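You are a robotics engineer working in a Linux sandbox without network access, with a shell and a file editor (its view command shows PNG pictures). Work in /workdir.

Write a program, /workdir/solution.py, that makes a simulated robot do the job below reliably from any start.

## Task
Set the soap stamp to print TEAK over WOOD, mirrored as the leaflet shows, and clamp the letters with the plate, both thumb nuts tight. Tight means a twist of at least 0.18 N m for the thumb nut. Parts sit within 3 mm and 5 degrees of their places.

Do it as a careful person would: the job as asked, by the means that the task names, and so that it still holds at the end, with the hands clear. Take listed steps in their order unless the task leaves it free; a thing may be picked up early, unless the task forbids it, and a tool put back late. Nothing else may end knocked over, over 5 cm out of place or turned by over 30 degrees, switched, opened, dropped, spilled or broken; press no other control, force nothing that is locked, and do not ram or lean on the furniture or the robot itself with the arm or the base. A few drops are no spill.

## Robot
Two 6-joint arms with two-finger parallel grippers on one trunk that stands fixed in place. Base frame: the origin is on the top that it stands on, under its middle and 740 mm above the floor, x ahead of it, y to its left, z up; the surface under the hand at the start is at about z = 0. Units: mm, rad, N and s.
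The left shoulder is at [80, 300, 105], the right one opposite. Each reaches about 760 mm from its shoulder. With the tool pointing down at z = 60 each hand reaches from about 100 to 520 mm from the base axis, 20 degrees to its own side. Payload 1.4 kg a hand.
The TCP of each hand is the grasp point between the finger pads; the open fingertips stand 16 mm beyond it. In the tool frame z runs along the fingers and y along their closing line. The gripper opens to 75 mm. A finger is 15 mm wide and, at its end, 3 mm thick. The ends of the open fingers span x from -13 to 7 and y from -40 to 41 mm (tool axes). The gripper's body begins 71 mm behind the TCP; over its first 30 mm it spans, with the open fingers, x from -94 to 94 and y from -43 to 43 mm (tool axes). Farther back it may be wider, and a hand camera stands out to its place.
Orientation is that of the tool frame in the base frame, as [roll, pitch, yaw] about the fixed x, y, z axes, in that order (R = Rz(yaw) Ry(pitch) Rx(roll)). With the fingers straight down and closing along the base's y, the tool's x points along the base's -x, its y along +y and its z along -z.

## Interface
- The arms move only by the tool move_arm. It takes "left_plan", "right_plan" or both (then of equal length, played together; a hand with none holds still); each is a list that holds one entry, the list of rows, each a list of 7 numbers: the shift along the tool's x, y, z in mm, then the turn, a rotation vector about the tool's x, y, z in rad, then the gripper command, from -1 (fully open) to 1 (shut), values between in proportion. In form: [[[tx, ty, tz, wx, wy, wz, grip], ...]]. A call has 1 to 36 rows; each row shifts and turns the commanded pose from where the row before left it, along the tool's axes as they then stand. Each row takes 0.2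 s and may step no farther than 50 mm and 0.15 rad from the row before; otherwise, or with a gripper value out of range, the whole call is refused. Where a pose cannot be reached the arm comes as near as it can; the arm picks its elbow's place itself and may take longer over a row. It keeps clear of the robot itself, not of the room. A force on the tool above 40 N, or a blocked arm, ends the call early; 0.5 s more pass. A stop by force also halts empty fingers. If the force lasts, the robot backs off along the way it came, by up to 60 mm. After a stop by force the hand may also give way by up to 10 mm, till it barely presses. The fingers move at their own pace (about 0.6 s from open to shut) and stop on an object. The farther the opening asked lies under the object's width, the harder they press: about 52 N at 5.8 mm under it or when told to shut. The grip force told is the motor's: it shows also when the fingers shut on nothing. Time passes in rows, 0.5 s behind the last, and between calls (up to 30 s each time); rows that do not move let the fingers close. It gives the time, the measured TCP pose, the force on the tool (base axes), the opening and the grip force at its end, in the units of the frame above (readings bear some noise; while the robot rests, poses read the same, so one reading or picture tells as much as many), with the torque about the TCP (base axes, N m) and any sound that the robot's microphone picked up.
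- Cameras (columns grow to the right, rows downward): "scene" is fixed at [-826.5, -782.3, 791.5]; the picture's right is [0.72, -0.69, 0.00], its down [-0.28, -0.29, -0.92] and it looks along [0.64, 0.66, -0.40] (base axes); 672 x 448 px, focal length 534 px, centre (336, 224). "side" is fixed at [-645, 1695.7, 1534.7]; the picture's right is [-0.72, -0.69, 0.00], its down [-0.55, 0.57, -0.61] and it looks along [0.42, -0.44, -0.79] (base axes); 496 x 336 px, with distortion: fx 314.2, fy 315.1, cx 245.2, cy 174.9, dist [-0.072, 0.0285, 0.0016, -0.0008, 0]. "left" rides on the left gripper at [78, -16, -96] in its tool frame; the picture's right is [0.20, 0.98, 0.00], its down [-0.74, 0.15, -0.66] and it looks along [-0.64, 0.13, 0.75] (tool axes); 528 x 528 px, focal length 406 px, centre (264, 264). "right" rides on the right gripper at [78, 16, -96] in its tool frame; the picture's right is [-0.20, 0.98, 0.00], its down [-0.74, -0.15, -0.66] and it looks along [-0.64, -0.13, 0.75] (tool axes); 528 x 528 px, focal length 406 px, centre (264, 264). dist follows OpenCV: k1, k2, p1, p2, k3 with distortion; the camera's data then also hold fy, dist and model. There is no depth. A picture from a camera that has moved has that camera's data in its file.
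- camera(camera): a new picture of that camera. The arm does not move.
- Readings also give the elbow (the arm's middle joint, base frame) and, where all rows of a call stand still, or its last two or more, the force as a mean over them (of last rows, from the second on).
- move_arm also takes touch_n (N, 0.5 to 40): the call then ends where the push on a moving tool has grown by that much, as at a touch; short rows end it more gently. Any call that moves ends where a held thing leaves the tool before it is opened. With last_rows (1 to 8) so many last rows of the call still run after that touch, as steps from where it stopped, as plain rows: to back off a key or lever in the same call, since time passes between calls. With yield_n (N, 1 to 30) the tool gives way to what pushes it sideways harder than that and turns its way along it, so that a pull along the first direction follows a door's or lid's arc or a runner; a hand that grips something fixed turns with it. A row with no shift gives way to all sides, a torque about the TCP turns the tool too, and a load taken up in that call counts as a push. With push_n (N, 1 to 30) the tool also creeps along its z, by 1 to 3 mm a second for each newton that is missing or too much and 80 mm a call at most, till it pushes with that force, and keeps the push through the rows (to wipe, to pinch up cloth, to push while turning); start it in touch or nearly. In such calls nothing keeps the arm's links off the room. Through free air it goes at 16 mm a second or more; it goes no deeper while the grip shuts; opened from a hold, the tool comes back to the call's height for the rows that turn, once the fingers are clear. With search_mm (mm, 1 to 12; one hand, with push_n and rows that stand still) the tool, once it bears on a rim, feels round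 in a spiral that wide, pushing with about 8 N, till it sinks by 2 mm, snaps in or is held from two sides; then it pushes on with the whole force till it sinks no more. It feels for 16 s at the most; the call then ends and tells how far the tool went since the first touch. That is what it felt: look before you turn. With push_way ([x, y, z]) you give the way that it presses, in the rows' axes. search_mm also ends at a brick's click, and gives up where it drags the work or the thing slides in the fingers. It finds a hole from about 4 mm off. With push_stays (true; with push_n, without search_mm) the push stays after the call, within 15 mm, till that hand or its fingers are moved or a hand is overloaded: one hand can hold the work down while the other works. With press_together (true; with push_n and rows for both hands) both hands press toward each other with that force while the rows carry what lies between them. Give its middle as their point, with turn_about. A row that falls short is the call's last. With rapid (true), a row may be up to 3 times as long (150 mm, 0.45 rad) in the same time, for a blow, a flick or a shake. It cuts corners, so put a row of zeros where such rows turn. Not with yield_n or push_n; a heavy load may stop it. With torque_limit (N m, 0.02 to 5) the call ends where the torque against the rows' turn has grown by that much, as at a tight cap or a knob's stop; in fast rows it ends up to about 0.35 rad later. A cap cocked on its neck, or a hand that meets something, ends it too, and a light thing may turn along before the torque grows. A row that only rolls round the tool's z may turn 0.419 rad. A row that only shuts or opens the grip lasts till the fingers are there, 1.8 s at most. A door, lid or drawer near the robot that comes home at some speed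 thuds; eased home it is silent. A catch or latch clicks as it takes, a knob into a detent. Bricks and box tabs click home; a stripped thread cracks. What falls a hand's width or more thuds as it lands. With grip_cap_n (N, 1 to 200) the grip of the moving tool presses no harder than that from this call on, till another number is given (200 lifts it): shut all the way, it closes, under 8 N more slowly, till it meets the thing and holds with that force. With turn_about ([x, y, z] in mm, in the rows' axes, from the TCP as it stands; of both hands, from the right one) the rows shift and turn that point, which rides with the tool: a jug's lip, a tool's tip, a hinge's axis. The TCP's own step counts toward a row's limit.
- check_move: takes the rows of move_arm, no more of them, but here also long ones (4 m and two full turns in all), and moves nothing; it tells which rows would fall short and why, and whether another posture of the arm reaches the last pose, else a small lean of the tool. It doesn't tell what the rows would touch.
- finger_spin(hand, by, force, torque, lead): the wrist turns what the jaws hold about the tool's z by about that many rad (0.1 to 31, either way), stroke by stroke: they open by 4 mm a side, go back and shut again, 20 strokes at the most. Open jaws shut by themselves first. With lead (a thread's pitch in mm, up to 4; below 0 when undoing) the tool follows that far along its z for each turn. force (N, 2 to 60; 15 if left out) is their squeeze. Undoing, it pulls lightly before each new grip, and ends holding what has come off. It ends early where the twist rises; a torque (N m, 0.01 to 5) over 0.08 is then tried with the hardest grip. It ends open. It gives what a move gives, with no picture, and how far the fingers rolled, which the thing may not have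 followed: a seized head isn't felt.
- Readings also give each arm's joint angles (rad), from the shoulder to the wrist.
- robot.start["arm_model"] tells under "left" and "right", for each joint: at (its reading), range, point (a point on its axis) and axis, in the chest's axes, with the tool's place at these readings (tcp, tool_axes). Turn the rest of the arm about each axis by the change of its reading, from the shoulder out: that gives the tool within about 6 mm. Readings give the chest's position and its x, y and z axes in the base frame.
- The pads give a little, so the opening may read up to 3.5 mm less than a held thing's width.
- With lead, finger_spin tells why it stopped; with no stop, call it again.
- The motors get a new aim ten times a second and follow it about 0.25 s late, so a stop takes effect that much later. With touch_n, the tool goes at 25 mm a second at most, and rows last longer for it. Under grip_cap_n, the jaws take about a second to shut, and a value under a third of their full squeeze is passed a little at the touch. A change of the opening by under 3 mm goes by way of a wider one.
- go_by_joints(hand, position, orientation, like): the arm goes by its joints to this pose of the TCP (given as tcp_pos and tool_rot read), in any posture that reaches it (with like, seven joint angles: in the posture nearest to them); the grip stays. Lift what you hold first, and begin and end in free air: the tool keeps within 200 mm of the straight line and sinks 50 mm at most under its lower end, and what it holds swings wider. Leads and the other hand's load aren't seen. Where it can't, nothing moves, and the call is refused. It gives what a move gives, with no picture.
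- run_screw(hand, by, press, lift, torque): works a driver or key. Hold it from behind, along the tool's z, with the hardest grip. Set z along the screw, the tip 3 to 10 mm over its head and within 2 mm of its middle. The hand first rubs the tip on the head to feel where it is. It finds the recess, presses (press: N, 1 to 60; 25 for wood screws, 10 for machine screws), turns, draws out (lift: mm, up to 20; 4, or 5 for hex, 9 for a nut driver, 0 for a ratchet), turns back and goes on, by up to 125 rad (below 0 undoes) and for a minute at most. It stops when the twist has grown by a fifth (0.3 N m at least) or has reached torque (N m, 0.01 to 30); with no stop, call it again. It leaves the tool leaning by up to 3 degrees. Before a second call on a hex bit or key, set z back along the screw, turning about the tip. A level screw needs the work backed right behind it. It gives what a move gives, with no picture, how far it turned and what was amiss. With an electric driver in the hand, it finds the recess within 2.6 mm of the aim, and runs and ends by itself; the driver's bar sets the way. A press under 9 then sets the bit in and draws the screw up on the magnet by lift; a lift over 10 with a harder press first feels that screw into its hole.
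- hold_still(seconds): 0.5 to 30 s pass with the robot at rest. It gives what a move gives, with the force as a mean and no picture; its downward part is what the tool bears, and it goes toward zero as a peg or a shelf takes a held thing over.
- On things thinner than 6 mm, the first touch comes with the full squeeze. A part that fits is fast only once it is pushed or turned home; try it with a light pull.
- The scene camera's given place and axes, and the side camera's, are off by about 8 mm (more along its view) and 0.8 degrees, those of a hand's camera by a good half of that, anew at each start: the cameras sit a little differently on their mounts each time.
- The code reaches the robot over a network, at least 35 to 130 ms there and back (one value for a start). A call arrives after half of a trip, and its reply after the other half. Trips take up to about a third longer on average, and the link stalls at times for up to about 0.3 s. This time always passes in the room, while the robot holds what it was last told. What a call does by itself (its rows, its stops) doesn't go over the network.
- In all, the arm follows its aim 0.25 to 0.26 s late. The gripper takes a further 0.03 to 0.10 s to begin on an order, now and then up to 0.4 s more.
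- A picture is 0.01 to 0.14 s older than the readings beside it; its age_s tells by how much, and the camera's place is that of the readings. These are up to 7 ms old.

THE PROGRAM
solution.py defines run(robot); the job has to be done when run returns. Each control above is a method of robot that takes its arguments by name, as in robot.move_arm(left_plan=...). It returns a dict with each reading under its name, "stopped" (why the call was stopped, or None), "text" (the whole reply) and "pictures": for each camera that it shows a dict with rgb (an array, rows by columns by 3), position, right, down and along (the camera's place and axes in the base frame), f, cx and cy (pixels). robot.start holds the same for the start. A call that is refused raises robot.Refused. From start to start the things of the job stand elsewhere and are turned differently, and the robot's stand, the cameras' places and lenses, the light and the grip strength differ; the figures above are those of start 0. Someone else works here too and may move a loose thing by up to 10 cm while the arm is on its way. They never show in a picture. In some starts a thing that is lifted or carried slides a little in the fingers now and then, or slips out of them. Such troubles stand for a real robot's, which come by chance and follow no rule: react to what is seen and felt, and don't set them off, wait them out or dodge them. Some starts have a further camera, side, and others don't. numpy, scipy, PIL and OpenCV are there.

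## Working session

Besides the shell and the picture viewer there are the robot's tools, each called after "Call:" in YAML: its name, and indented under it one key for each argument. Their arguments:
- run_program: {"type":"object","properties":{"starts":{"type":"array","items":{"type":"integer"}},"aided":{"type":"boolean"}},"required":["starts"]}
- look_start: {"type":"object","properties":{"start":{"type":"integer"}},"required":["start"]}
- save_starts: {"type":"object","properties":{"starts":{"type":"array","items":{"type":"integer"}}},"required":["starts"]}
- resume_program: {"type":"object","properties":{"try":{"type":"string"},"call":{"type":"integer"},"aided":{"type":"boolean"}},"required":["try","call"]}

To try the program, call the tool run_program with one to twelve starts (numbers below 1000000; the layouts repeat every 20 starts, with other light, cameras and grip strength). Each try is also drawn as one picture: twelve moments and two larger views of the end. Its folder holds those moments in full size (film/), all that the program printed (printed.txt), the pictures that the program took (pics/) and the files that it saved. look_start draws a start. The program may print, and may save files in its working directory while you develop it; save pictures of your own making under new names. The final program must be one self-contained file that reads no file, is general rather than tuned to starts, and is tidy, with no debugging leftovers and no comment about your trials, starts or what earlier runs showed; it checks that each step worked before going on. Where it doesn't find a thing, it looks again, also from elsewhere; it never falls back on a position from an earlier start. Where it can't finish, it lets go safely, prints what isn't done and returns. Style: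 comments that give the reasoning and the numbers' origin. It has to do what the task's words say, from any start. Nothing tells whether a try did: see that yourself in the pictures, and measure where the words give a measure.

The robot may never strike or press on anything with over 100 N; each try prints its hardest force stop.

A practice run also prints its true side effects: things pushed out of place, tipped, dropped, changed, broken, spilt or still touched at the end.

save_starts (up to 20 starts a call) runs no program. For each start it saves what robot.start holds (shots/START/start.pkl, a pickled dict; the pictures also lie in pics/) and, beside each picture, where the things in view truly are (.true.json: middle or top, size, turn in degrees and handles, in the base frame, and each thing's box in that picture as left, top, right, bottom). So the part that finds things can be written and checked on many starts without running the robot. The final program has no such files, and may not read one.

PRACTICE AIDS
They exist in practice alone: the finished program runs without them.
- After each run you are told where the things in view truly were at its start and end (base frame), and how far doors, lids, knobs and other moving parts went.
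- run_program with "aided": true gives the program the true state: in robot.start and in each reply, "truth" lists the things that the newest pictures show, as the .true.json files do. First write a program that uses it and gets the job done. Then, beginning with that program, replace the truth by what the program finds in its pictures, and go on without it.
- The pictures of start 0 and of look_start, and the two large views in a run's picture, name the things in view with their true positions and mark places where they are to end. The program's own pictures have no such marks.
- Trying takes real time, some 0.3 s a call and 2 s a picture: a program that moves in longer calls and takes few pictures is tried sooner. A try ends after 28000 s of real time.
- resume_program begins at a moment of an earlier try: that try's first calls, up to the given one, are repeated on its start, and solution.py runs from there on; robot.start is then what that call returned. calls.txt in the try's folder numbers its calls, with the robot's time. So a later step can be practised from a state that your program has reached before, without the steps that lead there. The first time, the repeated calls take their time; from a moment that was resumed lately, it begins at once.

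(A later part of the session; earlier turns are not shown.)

```bash
cd /workdir; grep -h "   letter " runs/02[2-4]_*/log.txt | awk '{n++; g=$NF-$(NF-1); if(g>0.001){print $(NF-2), $(NF-1), $NF}} END{print n}' | sort | tr '\n' ';'; echo; sed -n '/^def read_letter/,/^def /p' src/e_finding.py; f(){ awk -v a=$2 -v b=$3 '{c=substr($1,3)+0; if(c>=a&&c<=b)print}' runs/024_start$1/log.txt | grep -v "slip?\|LAG\|fit hold[0-9]" | sed -E 's/ t[0-9]+\]/]/' | cut -c1-150; echo; }; f 134 345 425 | grep -v "     over\|     touch\|     slid\|eased\|straight\|fit h"; f 122 332 380 | grep -v "fit h"
```

```text
683;A 0.65 0.66;D 0.53 0.61;E 0.49 0.68;E 0.52 0.7;E 0.56 0.66;E 0.56 0.73;E 0.57 0.64;E 0.57 0.68;E 0.58 0.71;E 0.58 0.76;E 0.58 0.77;E 0.59 0.66;E 0.59 0.74;E 0.6 0.7;E 0.61 0.72;E 0.63 0.75;E 0.63 0.76;E 0.64 0.65;E 0.64 0.71;E 0.65 0.71;E 0.66 0.67;E 0.66 0.7;E 0.67 0.73;E 0.68 0.76;E 0.68 0.82;E 0.69 0.74;E 0.7 0.74;E 0.7 0.76;E 0.71 0.72;E 0.71 0.74;E 0.71 0.75;E 0.73 0.74;E 0.74 0.79;K 0.61 0.62;O 0.09 0.55;O 0.1 0.4;O 0.1 0.4;O 0.12 0.38;O 0.23 0.5;O 0.26 0.53;O 0.27 0.55;O 0.28 0.64;O 0.29 0.53;O 0.29 0.62;O 0.29 0.63;O 0.31 0.5;O 0.52 0.54;O 0.53 0.57;O 0.56 0.62;O 0.6 0.67;O 0.62 0.63;O 0.63 0.65;O 0.63 0.7;O 0.64 0.68;O 0.64 0.68;O 0.67 0.68;O 0.67 0.68;O 0.67 0.72;O 0.68 0.69;O 0.68 0.71;O 0.69 0.71;O 0.7 0.74;O 0.71 0.72;O 0.71 0.73;O 0.72 0.73;O 0.74 0.75;O 0.74 0.76;O 0.75 0.76;O 0.76 0.77;O 0.76 0.77;O 0.76 0.77;O 0.76 0.8;O 0.77 0.78;O 0.77 0.78;O 0.77 0.78;O 0.78 0.8;O 0.79 0.8;O 0.79 0.82;O 0.81 0.83;O 0.82 0.83;O 0.82 0.83;O 0.82 0.83;T 0.36 0.63;W 0.59 0.62;
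def read_letter(shot, frame, view):
    """How well each letter, at each quarter turn, matches the block's top face (correlation)."""
    ray = unit(inverse(frame)[:3, 3] - BODY_TOP * Z)
    steps = np.arange(-32, 33) / 4
    face = np.stack([*np.meshgrid(steps, steps), np.full((len(steps),) * 2, BODY_TOP)], -1)
    pixels = np.float32(shot.project(frame, face))
    inner = slice(6, -6)
    scores = np.zeros((len(LETTERS), 4))
    if ray[2] < 0.3 or shot.look_up(view, pixels[inner, inner].reshape(-1, 2)).mean() < 0.97:
        return scores
    seen = cv2.remap(shot.rgb[..., :2].sum(2), pixels[..., 0], pixels[..., 1], cv2.INTER_LINEAR)
    seen = np.log(np.minimum(seen, np.float32(np.percentile(seen[inner, inner], 85))) + 20)     # without glints
    # A raised stroke hides a strip of the face behind it, and a far one is blurred.
    hidden = -ray[:2] / ray[2] * (LETTER_TOP - 0.3 - BODY_TOP)
    blur = 4 * frame[2, 3] / shot.focal * 0.9
    for (index, letter), quarter in itertools.product(enumerate(LETTERS), range(4)):
        drawn = np.full(seen.shape, 255, np.uint8)
        for stroke, share in itertools.product(STROKES[letter], np.linspace(0, 1, 2 + int(norm(hidden)))):
            corners = np.array(stroke) @ turn(quarter * np.pi / 2 * Z)[:2, :2].T + share * hidden
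            cv2.polylines(drawn, [np.int32((corners * 4 + 32) * 16)], False, 0, 6, shift=4)
        drawn = cv2.GaussianBlur(np.float32(drawn), (0, 0), blur)[inner, inner]
        scores[index, quarter] = cv2.matchTemplate(seen, drawn, cv2.TM_CCOEFF_NORMED).max()
    return np.clip(scores, 0, 0.95)


def collar_side(shot, frame, view):
[c345 p85] SETBACK it does not go into its pocket
[c348 p86]   down at [311.  31.  44.] dz -2.63 f [ 0.7 -0.8  2.9]
[c351 p86] PLAN brass O 1.08 w2.0 [320.  29.  26.] yaw -16 tilt 0 | true  o  d=[2.3 1.1 0.4] yaw -14.0 tilt 0
[c351 p86]      right direct 28.0 1.2 [0. 0. 0.] grip [ 1.5  0.  36. ] z [ 0.  0. -1.] joints [47. 40. 67. 70. 88. 63.] cpu 69
[c354 p87]   take O 1.44 w4.4 [-2.95 -1.18 -1.07] [ 0.   -0.    0.16] | true  o  d=[ 0.2  0.7 -0.7] yaw -14.0 tilt 2
[c356 p88]   take O 1.57 w5.4 [-2.24 -1.79 -3.2 ] [ 0.   -0.    0.42] | true  o  d=[-0.3 -0.1 -2.8] yaw -14.0 tilt 0
[c358 p88]   grip w 13.0 miss [-0.85  0.23  1.05] [ 0.24 -0.06 -0.27] f [ 0.4 -0.1  1.4]
[c367 p90]     down [  0.09   1.09 -10.83] f [ 1.04 -1.2   1.87]
[c373 p91]    letter O 0.77 0.77
[c380 p94] PLAN brass W 0.02 w4.0 [ 172. -168.    7.] yaw -118 tilt 96 | true  o  d=[ 0.6 -1.2 -1.8] yaw 63.0 tilt 97
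[c380 p94]      right relay 28.0 1.2 [0. 0. 0.] grip [ 0.  14.1 24.7] z [-0.   -0.99 -0.1 ] joints [ 79. -14. 144.  51.  99. -73.] cpu 73
[c383 p95]   take W 0.02 w4.0 [-0.02 -0.86  0.22] [-0.   -0.27  0.03] | true  o  d=[ 0.6 -1.1 -2.6] yaw 63.0 tilt 97
[c385 p96] SETBACK it is not where it was
[c397 p100] PLAN brass W 0.02 w4.3 [ 138. -118.    8.] yaw -117 tilt 96 | true  o  d=[-1.2 -3.  -1.4] yaw 64.0 tilt 97
[c397 p100]      right relay 28.0 1.2 [0. 0. 0.] grip [ 0.  15.3 19.8] z [-0.   -0.94  0.34] joints [ 69. -12. 137.  51.  74. -84.] cpu 77
[c399 p101]   take W 0.02 w3.2 [-2.12 -0.84  1.88] [ 0.  -1.   0.1] | true  o  d=[-1.8 -0.1 -2.4] yaw 64.0 tilt 97
[c401 p102]   take W 0.02 w2.6 [-2.32 -1.57  2.6 ] [-0.   -0.55  0.05] | true  o  d=[-2.4  0.3 -3.2] yaw 64.0 tilt 97
[c403 p102]   grip w 14.0 miss [0.09 0.24 0.68] [-0.17 -0.05  0.14] f [ 0.7  0.6 -0.1]
[c409 p104]   down at [ 262. -214.   31.] dz -1.53 f [0.4 0.6 9.4]
[c417 p106] PLAN brass W 0.06 w3.7 [ 259. -208.   18.] yaw 15 tilt 96 | true  o  d=[-0.5 -2.6  0.2] yaw -164.0 tilt 97
[c417 p106]      right relay 28.0 1.2 [0. 0. 0.] grip [ 0.  15.5 29.9] z [-0.   -0.83 -0.56] joints [-12.  13. 130.  56.  54.  56.] cpu 81
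[c422 p108] SETBACK it is not where it was
[c422 p108] PLAN brass W 0.06 w3.8 [ 259. -207.   18.] yaw 15 tilt 96 | true  o  d=[-0.6 -1.5  0.2] yaw -164.0 tilt 97
[c422 p108]      right relay 28.0 1.2 [0. 0. 0.] grip [ 0.  14.5 31.5] z [-0.   -0.88 -0.47] joints [  8.  -6. 132.  56.  55. -98.] cpu 82
[c424 p109]   take L 0.16 w1.9 [-1.22  0.25  1.8 ] [-0.    0.25 -0.02] | true  o  d=[-1.2 -3.6  0.3] yaw -164.0 tilt 97

[c332 p98]    letter K 0.89 0.89
[c332 p98] FORCED FAULT late 0
[c332 p98] PLAN brass T 4.71 w2.0 [ 412. -111.   38.] yaw -90 tilt 0 | true  t  d=[-1.  1.  4.] yaw -90.0 tilt 0
[c332 p98]      right direct 28.0 1.2 [0. 0. 0.] grip [11.3 -0.  34.4] z [-0.41  0.   -0.91] joints [ 24.  23.  91.  54.  67. -65.] cpu 85
[c336 p98]   grip w 13.3 miss [-0.12 -0.67  0.53] [-0.06  0.2   0.08] f [-0.8 -0.9  0.2]
[c341 p100]   down at [ 462. -182.   45.] dz 1.33 f [-0.7 -1.3 10.2]
[c347 p101] PLAN brass T 1.68 w4.8 [ 472. -179.   27.] yaw -165 tilt 0 | true  t  d=[ 1.1 -0.6  1.1] yaw -165.0 tilt 0
[c347 p101]      right direct 28.0 1.2 [0. 0. 0.] grip [11.3 -0.  34.4] z [-0.41  0.   -0.91] joints [17. 23. 96. 36. 89. -0.] cpu 86
[c349 p102]   take T 1.76 w4.8 [ 0.25 -0.88 -0.4 ] [ 0.   -0.   -1.71] | true  t  d=[0.6 0.1 0.7] yaw -165.0 tilt 0
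[c351 p103]   take T 1.74 w4.0 [-0.06 -0.56 -1.23] [ 0.   -0.   -0.68] | true  t  d=[ 1.  -0.1 -0.1] yaw -165.0 tilt 0
[c353 p103]   grip w 13.3 miss [ 0.22 -0.59  1.5 ] [-0.23  0.25 -0.08] f [-1.1 -0.1  0.9]
[c358 p105]     over [-2.03  1.43 16.08] f [ 1.19  0.57 27.4 ]
[c359 p105] move_arm stop: stopped in row 5 (right hand): the force on the tool passed its limit at 40 N (the readings are from after the stop); the c
[c359 p105] SETBACK stopped in row 5 (right hand): the force on the tool passed its limit at 40 N (the readings are from after the stop); the commande
[c360 p105] move_arm stop: None | stops so far: 1, the hardest at 40 N
[c362 p106] move_arm stop: None | stops so far: 1, the hardest at 40 N
[c362 p106]   down at [ 464. -190.   44.] dz -1.17 f [1.7 0.4 3. ]
[c363 p106] move_arm stop: None | stops so far: 1, the hardest at 40 N
[c364 p106] move_arm stop: None | stops so far: 1, the hardest at 40 N
[c365 p106] move_arm stop: None | stops so far: 1, the hardest at 40 N
[c365 p106] PLAN brass T 1.74 w2.0 [ 471. -180.   26.] yaw -121 tilt 0 | true  t  d=[-1.5 -3.9  0.4] yaw -121.0 tilt 0
[c365 p106]      right direct 28.0 1.2 [0. 0. 0.] grip [11.3 -0.  34.4] z [-0.41  0.   -0.91] joints [ 13.  26.  91.  46.  72. -45.] cpu 87
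[c366 p106] move_arm stop: None | stops so far: 1, the hardest at 40 N
[c367 p107]   take T 1.83 w3.9 [-5.53  0.98 -1.02] [ 0.    0.   -2.14] | true  t  d=[ 2.2  0.3 -0.7] yaw -121.0 tilt 0
[c368 p107] move_arm stop: None | stops so far: 1, the hardest at 40 N
[c369 p108]   take T 1.69 w4.6 [-5.34 -0.7  -0.23] [ 0.  -0.  -2.1] | true  t  d=[0.6 1.  0.1] yaw -121.0 tilt 0
[c370 p108] move_arm stop: None | stops so far: 1, the hardest at 40 N
[c371 p108] move_arm stop: None | stops so far: 1, the hardest at 40 N
[c371 p108]   grip w 13.3 miss [ 0.76 -0.89  1.09] [0.2  0.37 0.11] f [-1.9 -0.4 -0.3]
[c372 p108] move_arm stop: None | stops so far: 1, the hardest at 40 N
[c374 p109] move_arm stop: None | stops so far: 1, the hardest at 40 N
[c376 p110] move_arm stop: None | stops so far: 1, the hardest at 40 N
[c376 p110]     over [-2.62  1.74 16.38] f [ 1.4  -0.33 27.79]
[c377 p110] move_arm stop: stopped in row 6 (right hand): the force on the tool passed its limit at 44 N (the readings are from after the stop); the c
[c377 p110] SETBACK stopped in row 6 (right hand): the force on the tool passed its limit at 44 N (the readings are from after the stop); the commande
[c378 p110] move_arm stop: None | stops so far: 2, the hardest at 44 N
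[c380 p111] move_arm stop: None | stops so far: 2, the hardest at 44 N
[c380 p111]   down at [ 464. -189.   43.] dz -0.38 f [ 1.3 -0.7  5.8]
```

```bash
cd /workdir; wc -l src/*; cat src/j_steps.py
```

```text
    89 src/a_math.py
   161 src/b_shapes.py
   255 src/c_vision.py
    45 src/d_kin.py
   239 src/e_finding.py
   272 src/f_bench.py
   240 src/g_arm.py
   262 src/h_plan.py
   367 src/i_job.py
   420 src/j_steps.py
  2350 total


# ----------------------------------------------------------------------------------------------
# The steps of the leaflet
# ----------------------------------------------------------------------------------------------

class Pocket:
    """A letter's place in the holder. All its frames are given in the holder's frame.

    The arms come to rest up to 1.5 mm off, but a pocket leaves 0.4 mm on each side of a foot. So
    a block goes in leaning: its lowest corner is put well inside the pocket, and slid into the
    pocket's corner. It leans away from the letters that are set, and by no more than lets the
    foot go all the way down.
    """

    LEAN = 7.5 * DEG
    # How far inside the corner is put: differently each time, as the same error would stop it again.
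    INSIDES = np.array([(3, 3.8, 0), (3, 3.8, 0), (4, 5.3, 0), (2, 2.5, 0), (4, 3, 0), (2.5, 5.3, 0), (3, 3.8, 0)])

    def __init__(self, letter, x, y):
        self.letter, self.seat = letter, pose((x, y, -POCKET_DEPTH))
        self.outwards = np.array([-1, np.sign(y), 0])
        self.corner = np.array([x, y, 0]) + self.outwards * np.r_[POCKET_SIZE, 0] / 2
        self.foot_corner = self.outwards * (BODY, FOOT, 0) / 2
        self.halves = [0, np.pi] if letter == "O" else [0]
        self.block, self.faulty = None, False       # what was left here, and whether it was seen to stand wrong

    def leaning(self, inside, height, lean=LEAN):
        """A block's frame with its lowest corner so far inside the pocket's corner, at that height."""
        return (pose(self.corner - inside * self.outwards + height * Z, turn(lean * np.cross(Z, self.outwards)))
                @ pose(-self.foot_corner))

    def verdict(self, shot, holder):
        """1 if the picture has the letter where it belongs, -1 if it hasn't, 0 if it can't tell.

        Seen from over 24 degrees aside, a block that has not sunk in shows its letter 3 mm off.
        There a letter matches by 0.55 at most, and in its right place mostly by 0.7 or more.
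        """
        frame = shot.seen_from_here(holder @ self.seat)
        scores = read_letter(shot, frame, shot.open_view())
        steepness = unit(inverse(frame)[:3, 3] - BODY_TOP * Z)[2]
        if not scores.any() or not np.cos(56 * DEG) < steepness < np.cos(24 * DEG):
            return 0
        score = scores[LETTERS.index(self.letter), 0]
        dbg("note", "   letter", self.letter, score, scores.max())  #DBG
        return -1 if score < max(0.55, scores.max() - 0.04) else int(score > 0.65)


class Guesses:
    """How far a part must lie from where it was seen to belong (x, y, yaw), learnt from each try."""

    def __init__(self, *spreads):
        draws = np.random.default_rng(0).normal(size=(3000, 3)) * 1.8
        self.offsets, self.odds = draws * spreads, np.exp(-np.sqrt(1 + (draws ** 2).sum(1)) * 1.5)

    def learn(self, offset, play, passed):
        near = np.exp(-0.5 * (((self.offsets - offset) / play) ** 2).sum(1))
        self.odds *= 0.02 + near if passed else 1 - 0.85 * near

    @property
    def best(self):
        return self.offsets[self.odds.argmax()]


class Job(Worker):
    """Each step takes the goal of its part first, and raises Setback unless it has checked its work."""

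    def __init__(self, robot):
        super().__init__(robot)
        self.pockets = [Pocket(*slot) for slot in SLOTS]

    def see_holder(self, arm, shot):
        """The holder's frame as this picture has it, with the arm's present error in it; or None."""
        covering = [(shot.seen_from_here(thing.frame), thing.shape) for thing in self.bench.things]
        covering += [(shot.hand @ inverse(arm.grip), arm.held.shape)] if arm.held else []
        guess = shot.seen_from_here(self.bench.holder)
        fit = fit_shape(shot, HOLDER, guess, weights(2, 2, 2, 0.012, 0.012, 0.012), 14, shot.open_view(covering), restarts=6)
        dbg("fit", "holder", shot, HOLDER, fit, guess)  #DBG
        return shot.camera @ fit.frame if fit.share > 0.55 and fit.matched > 24 else None

    def hover(self, arm, goal):
        """Brings the part over its goal. Returns which of the goal's frames, and the holder as seen from there."""
        choice = goal.costs(arm, self.bench.obstacles(), arm.grip[None])[1][0]
        self.go(arm, goal.ways[-1](goal.frames[choice] @ arm.grip))
        shot = arm.shoot()
        self.check_hold(arm, shot, strictly=True)
        if arm.slid:
            raise Setback("it has slid too far in the fingers")
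        holder = self.see_holder(arm, shot)
        return choice, self.bench.holder if holder is None else holder

    def leave_in_place(self, arm, opening, frame):
        thing = arm.held
        arm.relax()
        self.let_go(arm, opening)
        thing.frame, thing.in_place = self.bench.holder @ frame, True
        return thing

    def views_of_holder(self, point, first=None):
        """Pictures of a place on the holder from unlike poses, each with the holder's frame in it."""
        poses = []
        for arm in [first] * (first is not None) + [None] * 4:
            arm = arm or self.face(apply(self.bench.holder, point), poses, (32, 46))
            if arm is not None:
                shot = arm.shoot()
                holder = self.see_holder(arm, shot)
                if holder is not None:
                    yield shot, holder

    # The letters

    def letter_goal(self, pocket):
        holder = self.bench.holder
        # The block comes down beside its pocket, on the side where no letter stands yet.
        frame = holder @ pocket.leaning(0, -5)
        ways = [lambda tools: holder @ pocket.seat @ inverse(frame) @ tools,
                moved_by(holder[:3, :3] @ (pocket.outwards * (-2.7, -3.8, 0) + 4 * Z)), moved_by(15 * Z - 5 * holder[:3, 0])]
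        return Goal([spun(frame, half) for half in pocket.halves], ways, BODY, BODY + 7, 26 * DEG)

    def set_letter(self, goal, pocket):
        if pocket.faulty:
            self.take_out(goal, pocket)
        if pocket.block is None:
            arm = self.fetch(BLOCK, goal, pocket.letter)
            for inside in pocket.INSIDES:
                choice, holder = self.hover(arm, goal)
                if self.insert(arm, pocket, holder, pocket.halves[choice], inside):
                    break
                arm.lift(12)
            else:
                raise Setback("it does not go into its pocket")
            pocket.block = self.leave_in_place(arm, goal.opening, pocket.seat)
            arm.lift(30)
            self.check_letters([pocket], arm)
        if pocket.faulty:
            raise Setback("it does not stand right in its pocket")

    def insert(self, arm, pocket, holder, half, inside):
        """Feels the block's foot into its pocket. Returns whether it has sunk in."""

        def tool(inside, height, lean=pocket.LEAN):
            """The block is straightened only as far as the wrist gets."""
            tools = np.array([spun(holder @ pocket.leaning(inside, height, more), half) @ arm.grip
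                              for more in np.linspace(lean, pocket.LEAN, 6)])
            return tools[np.argmax(arm.margin(tools) > 0.005)]

        def corner():
            return apply(inverse(holder) @ spun(arm.load, half), pocket.foot_corner)

        def tell(what):  #DBG
            dbg("note", "   ", what, (corner() - pocket.corner) * (-pocket.outwards + Z), "f", holder[:3, :3].T @ arm.force)  #DBG

        arm.glide(tool(inside, 4), pace=5)
        tell("over")  #DBG
        # The sole meets the pocket's far rims when its corner is 2 mm deep. In free air the arm trails by 2 mm at most.
        for depth in (-6, -9, -12):
            arm.glide(tool(inside, depth), pace=2.5, pressing=True)
            tell("touch")  #DBG
            if corner()[2] - depth > 2.4:
                break
        touch = level = corner()[2]
        for beyond in (3.5, 5):
            # Pressed hard while it slides, the block would turn in the fingers, or stick short of the corner.
            arm.glide(tool(inside / 2, level - 0.2), tool(-beyond, level - 1.2), pace=1.5, pressing=True)
            tell("slid")  #DBG
            if arm.force[2] > 1:
                level += min(0.4 * arm.force[2], 1.5)       # the arm gives by 0.6 mm for each newton
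                arm.glide(tool(-beyond, level - 1.2), pace=1, pressing=True)
                tell("eased")  #DBG
            arm.glide(tool(0.5 - beyond, level - 4), tool(-1, touch - 9, pocket.LEAN / 3), pace=1.5, pressing=True)
            tell("down")  #DBG
            # The floor lies 5 mm under a touch at the rims. A higher touch may have been one beside the pocket.
            if corner()[2] < touch - 3.5 - 0.2 * max(touch + 0.5, 0):
                # Left leaning it could jam. The pocket's middle is 0.4 mm inside, and the arm trails.
                arm.glide(tool(0.9, corner()[2] - 2.5, 0), pace=1.5, pressing=True)
                tell("straight")  #DBG
                return True
            arm.glide(tool(inside / 2, level + 0.5), pace=2, pressing=True)
        return False

    def check_letters(self, pockets, arm=None):
        """Looks till more pictures speak for each letter than against it, or two more against it."""
        tally = dict.fromkeys(pockets, 0)
        for pocket in pockets:
            views = self.views_of_holder(apply(pocket.seat, BODY_TOP * Z), arm)
            while -2 < tally[pocket] < 1 and (view := next(views, None)):
                for other in pockets:
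                    tally[other] += other.verdict(*view) if tally[other] < 1 else 0
            pocket.faulty = tally[pocket] < 0

    def take_out(self, goal, pocket):
        """Sets a faulty letter aside, to be read anew. Among the others it can't be made out, so it
        is taken where it was left, at a height between the pocket's floor and its rim."""
        block = pocket.block
        block.frame, block.bad_grips = shifted(block.frame, POCKET_DEPTH / 2 * Z), []
        for _ in range(3):
            if block in self.bench.things:
                with contextlib.suppress(Setback):
                    plan = self.plan_for(block, goal)
                    plan.arm.set_opening(plan.approach.opening)
                    self.go(plan.arm, drawn_back(block.frame @ plan.grip @ plan.approach.skew))
                    self.grasp(block, plan)
        if block in self.bench.things:      # it has fallen over
            self.bench.things.remove(block)
            self.bench.search_anew(block.middle)
        pocket.block, pocket.faulty, block.in_place = None, False, False
        block.votes *= 0.9 * SURE / max(block.lead, SURE)
        for arm in self.arms:
            self.empty(arm, goal)

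    # The plate

    def plate_goal(self):
        # The fingertips stand 2.5 mm under the plate, and so meet the holder first.
        return Goal([spun(shifted(self.bench.holder, 5 * Z), half) for half in (0, np.pi)], [moved_by(35 * Z)],
                    PLATE_SIZE[1], PLATE_SIZE[1] + 8, 20 * DEG)

    def set_plate(self, goal):
        plate = self.seek(PLATE)
        plan = self.plan_for(plate, goal)
        arm, grip = plan.arm, plan.grip
        # The plate will hide the holder. So the hand first looks at it from where it is to come back to.
        half = (0, np.pi)[arm.margin(np.array(goal.frames) @ grip).argmax()]
        self.go(arm, arm.tool_at(arm.raised(arm.joints_for(spun(self.bench.holder, half) @ grip), arm.outline(), 90)[-1]))
        arm.set_opening(FULL_OPENING)
        holder = self.see_holder(arm, arm.shoot())
        holder = spun(self.bench.holder if holder is None else holder, half)
        self.take(plate, plan)
        self.go(arm, shifted(holder, 36 * Z) @ arm.grip)
        self.feel_down(arm, lying_flat(*holder[:3, 3], yaw_of(holder)))
        self.leave_in_place(arm, goal.opening, pose(PLATE_SEAT * Z))
        arm.lift(40)
        for shot, holder in self.views_of_holder(np.zeros(3), arm):
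            seat = shot.seen_from_here(shifted(holder, PLATE_SEAT * Z))
            view = shot.open_view([(shot.seen_from_here(thing.frame), BLOCK) for thing in self.bench.all(BLOCK)])
            fit = fit_shape(shot, PLATE, seat, weights(1, 1, 4, 0.03, 0.03, 0.01), 8, view, restarts=4)
            dbg("fit", "seated", shot, PLATE, fit, seat)  #DBG
            # Caught on a stud or on the letters, an end of it would be 14 mm higher.
            if fit.share > 0.55 and np.abs(apply(inverse(seat) @ fit.frame, PLATE.corners) - PLATE.corners).max() < 6:
                return
        plate.in_place = False
        raise Setback("it does not lie flat on the letters' feet")

    def feel_down(self, arm, holder):
        """Lowers the plate over the letters and then the studs, by steps of 3 mm: about 6 N at most.

        Where it doesn't sink, it is lifted a little and tried at the likeliest place that is left.
        """
        guesses, passed, offset = Guesses(0.8, 0.8, 0.25 * DEG), False, np.zeros(3)
        over_letters, over_studs = np.array([1.2, 0.65, 0.8 * DEG]), np.array([0.55, 0.55, 0.35 * DEG])

        def measure():
            there = inverse(holder) @ arm.load
            return np.r_[there[:2, 3], yaw_of(there)], there[2, 3] + abs(there[2, 0]) * STUD_X

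        def tool(offset, height):
            return holder @ lying_flat(*offset[:2], height, offset[2]) @ arm.grip

        self.check_hold(arm, arm.shoot(), strictly=True)
        arm.glide(tool(offset, 29.5), pace=3)
        for _ in range(60):
            _, before = measure()
            arm.glide(tool(offset, apply(inverse(holder), arm.load[:3, 3])[2] - 3), pace=2, pressing=True)
            if before < STUD_TOP + 3:       # where only one end bears, the plate tips in the fingers
                self.measure_hold(arm, arm.shoot())
            at, height = measure()
            dbg("note", "   feel", at * (1, 1, 1 / DEG), height, "f", holder[:3, :3].T @ arm.force)  #DBG
            if height < 8:
                arm.glide(tool(at, 2), pace=2, pressing=True)
                return
            if not passed and height < 21:
                passed = True
                guesses.learn(at, over_letters, True)
                offset = guesses.best
            if before - height < 1.2:
                guesses.learn(at, over_studs if passed else over_letters, False)
                offset = guesses.best
                arm.glide(tool(at, height + 1.8), tool(offset, height + 1.8), tool(offset, height + 0.8), pace=2, pressing=True)
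        arm.glide(tool(at, 36), pace=3)
        raise Setback("it does not go down over the letters and studs")

    # The thumb nuts

    def nut_goal(self, side):
        top = self.bench.holder @ pose((side * STUD_X, 0, STUD_TOP))

        def dislike(arm, tools):
            """A stroke has to be a flat long, with 5 degrees to spare, and long ones are fewer.
            Only from beyond the holder's end does the camera see that end past the plate."""
            back, forth = turning_range(arm, tools, top[:3, 3])
            flats = (forth - back - 4.9 * DEG) // FLAT
            return np.where(flats > 0, 3 / np.maximum(flats, 1), np.inf) + 0.7 * (1 - side * tools[:, :3, 0] @ top[:3, 0])

        return Goal([spun(top, flat * FLAT) for flat in range(12)], [moved_by(22 * Z)], NUT_WIDTH, NUT_OPENING,
                    4 * DEG, dislike)

    def set_nut(self, goal, side):
        arm = self.fetch(NUT, goal)
        for spread in (0.6, 0.9, 1.3):
            choice, holder = self.hover(arm, goal)
            top = lying_flat(*apply(holder, (side * STUD_X, 0, STUD_TOP)), yaw_of(goal.frames[choice]))
            if self.find_stud(arm, top, Guesses(spread, spread, 0)):
                break
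            arm.lift(10)
        else:
            raise Setback("it does not find the stud")
        turned = self.wind(arm, NUT_TURNS * 1.5)
        # Tight over 2.5 mm too early, it is cocked on the thread; never tight, it has not taken hold.
        if not NUT_TURNS - 5 * np.pi < turned < NUT_TURNS * 1.5:
            self.wind(arm, -min(turned, NUT_TURNS) - np.pi)
            arm.lift(12)
            raise Setback("it does not run down the thread")
        self.leave_in_place(arm, NUT_OPENING, pose((side * STUD_X, 0, PLATE_SEAT + PLATE_SIZE[2])))

    @staticmethod
    def find_stud(arm, top, guesses):
        """Taps the nut on the stud's end till it sinks on, which is by 2 mm. Dragged, it would turn in the fingers."""

        def tap(offset, depth):
            here = apply(inverse(top), arm.load[:3, 3])
            clear = max(here[2], depth + 6)
            arm.glide(*[top @ pose(point) @ arm.grip for point in ((*here[:2], clear), (*offset, clear))], pace=3)
            arm.glide(top @ pose((*offset, depth)) @ arm.grip, pace=2, pressing=True)
            return apply(inverse(top), arm.load[:3, 3])

        # Well off the middle the collar surely lands on the stud, which tells the height of its end.
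        touches = [tap((4.5, 0), -4.5)[2]]
        for _ in range(22):
            at = tap(guesses.best[:2], max(touches[-3:]) - 3.6)
            dbg("note", "   stud", touches[-1], at, "f", arm.force)  #DBG
            if at[2] < np.median(touches[-3:]) - 1.25:
                return True
            touches.append(at[2])
            guesses.learn(np.r_[at[:2], 0], np.array([0.5, 0.5, 1]), False)
        return False

    def wind(self, arm, angle):
        """Turns the nut stroke by stroke, by that angle (clockwise) or till it is tight. Returns how far."""
        axis, start, sense = arm.load[:3, 3], arm.tool, np.sign(angle)

        def tool(spin, sink=0.0):
            return shifted(turn_about(axis, -sense * spin * Z) @ start, -sink * Z)

        def stroke(end, pressed, **options):
            sink = sense * min(turned, NUT_TURNS) * THREAD / (2 * np.pi) + pressed
            spins = np.linspace(at, end, 2 + int(abs(end - at) / 0.1))[1:]
            return arm.glide(*[tool(spin, sink) for spin in spins], **options)

        # A stroke is so many flats long, so that the fingers meet two flats again, and keeps off the wrist's limits.
        back, forth = sorted(sense * end for end in turning_range(arm, start, axis))
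        length = FLAT * max((forth - back) // FLAT, 1)
        last = max((back + forth + length) / 2, 0)
        first = last - length
        at, turned = 0.0, 0.0
        for _ in range(130):
            if at > last - 0.05:
                arm.set_opening(NUT_OPENING)
                stroke(first, 0, pace=42, torque_limit=2)
                arm.set_opening(0)
                at = first
                if not arm.closed_on(NUT_WIDTH):
                    arm.held = None
                    self.let_go(arm, NUT_OPENING)
                    self.bench.search_anew(axis)
                    raise Setback("the nut has fallen off the stud")
            # Till the thread has taken hold, the nut is pressed down. The hand stops a quarter of a
            # second late, so the last turn is made slowly.
            slow = sense > 0 and turned > NUT_TURNS - 0.9
            end = last if slow or sense < 0 else min(last, at + NUT_TURNS - 0.6 - turned)
            stopped = stroke(end, 2 * (sense > 0 and turned < 5), pace=18 if slow else 42, pressing=True,
                             torque_limit=TIGHT if sense > 0 else 1.5)
            tight = stopped and sense > 0 and self.stands_twist(arm)
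            now = min(np.linspace(at, end, 300), key=lambda spin: norm(difference(tool(spin), arm.tool)[3:]))
            at, turned = now, turned + now - at
            dbg("note", "   stroke", turned, stopped, arm.width, arm.torque)  #DBG
            if tight or turned > abs(angle):
                return turned
        raise Failure("a thumb nut does not turn")

    @staticmethod
    def stands_twist(arm):
        """Whether the nut holds the wrist back by 2 degrees, which takes 0.24 N m. Turning freely it trails by under 1."""
        arm.aim = arm.reading       # after a stop on the torque, that is the command
        arm.send([[0, 0, 0, 0, 0, DEG, arm.order]] * 4 + [[0] * 6 + [arm.order]] * 2, pressing=True)
        dbg("note", "   twist", difference(arm.reading, arm.aim) * (1, 1, 1, 57.3, 57.3, 57.3), arm.torque, arm.force, arm.width)  #DBG
        return difference(arm.reading, arm.aim)[5] > 2 * DEG

    # The whole

    def steps(self):
        """Yields what is to be done next, as its name, method, goal and further arguments."""
        for _ in range(3):
            for pocket in self.pockets:
                if pocket.block is None or pocket.faulty:
                    yield f"letter {pocket.letter}", self.set_letter, self.letter_goal(pocket), pocket
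            dbg("state", self, "letters")  #DBG
            self.check_letters(self.pockets)
            if not any(pocket.faulty for pocket in self.pockets):
                break
        else:
            raise Failure("the letters do not stay in their pockets")
        yield "plate", self.set_plate, self.plate_goal()
        dbg("state", self, "plate")  #DBG
        for side in (-1, 1):
            yield "thumb nut", self.set_nut, self.nut_goal(side), side


def run(robot):
    job = Job(robot)
    undone = [f"letter {letter}" for letter, _, _ in SLOTS] + ["plate", "thumb nut", "thumb nut"]
    try:
        job.survey()
        dbg("state", job, "survey")  #DBG
        for name, *step in job.steps():
            job.persist(*step)
            if name in undone:
                undone.remove(name)
    except (Failure, Setback) as trouble:
        print(f"Stopped, as {trouble}. Not done: {', '.join(undone)}.")
    job.withdraw()
```

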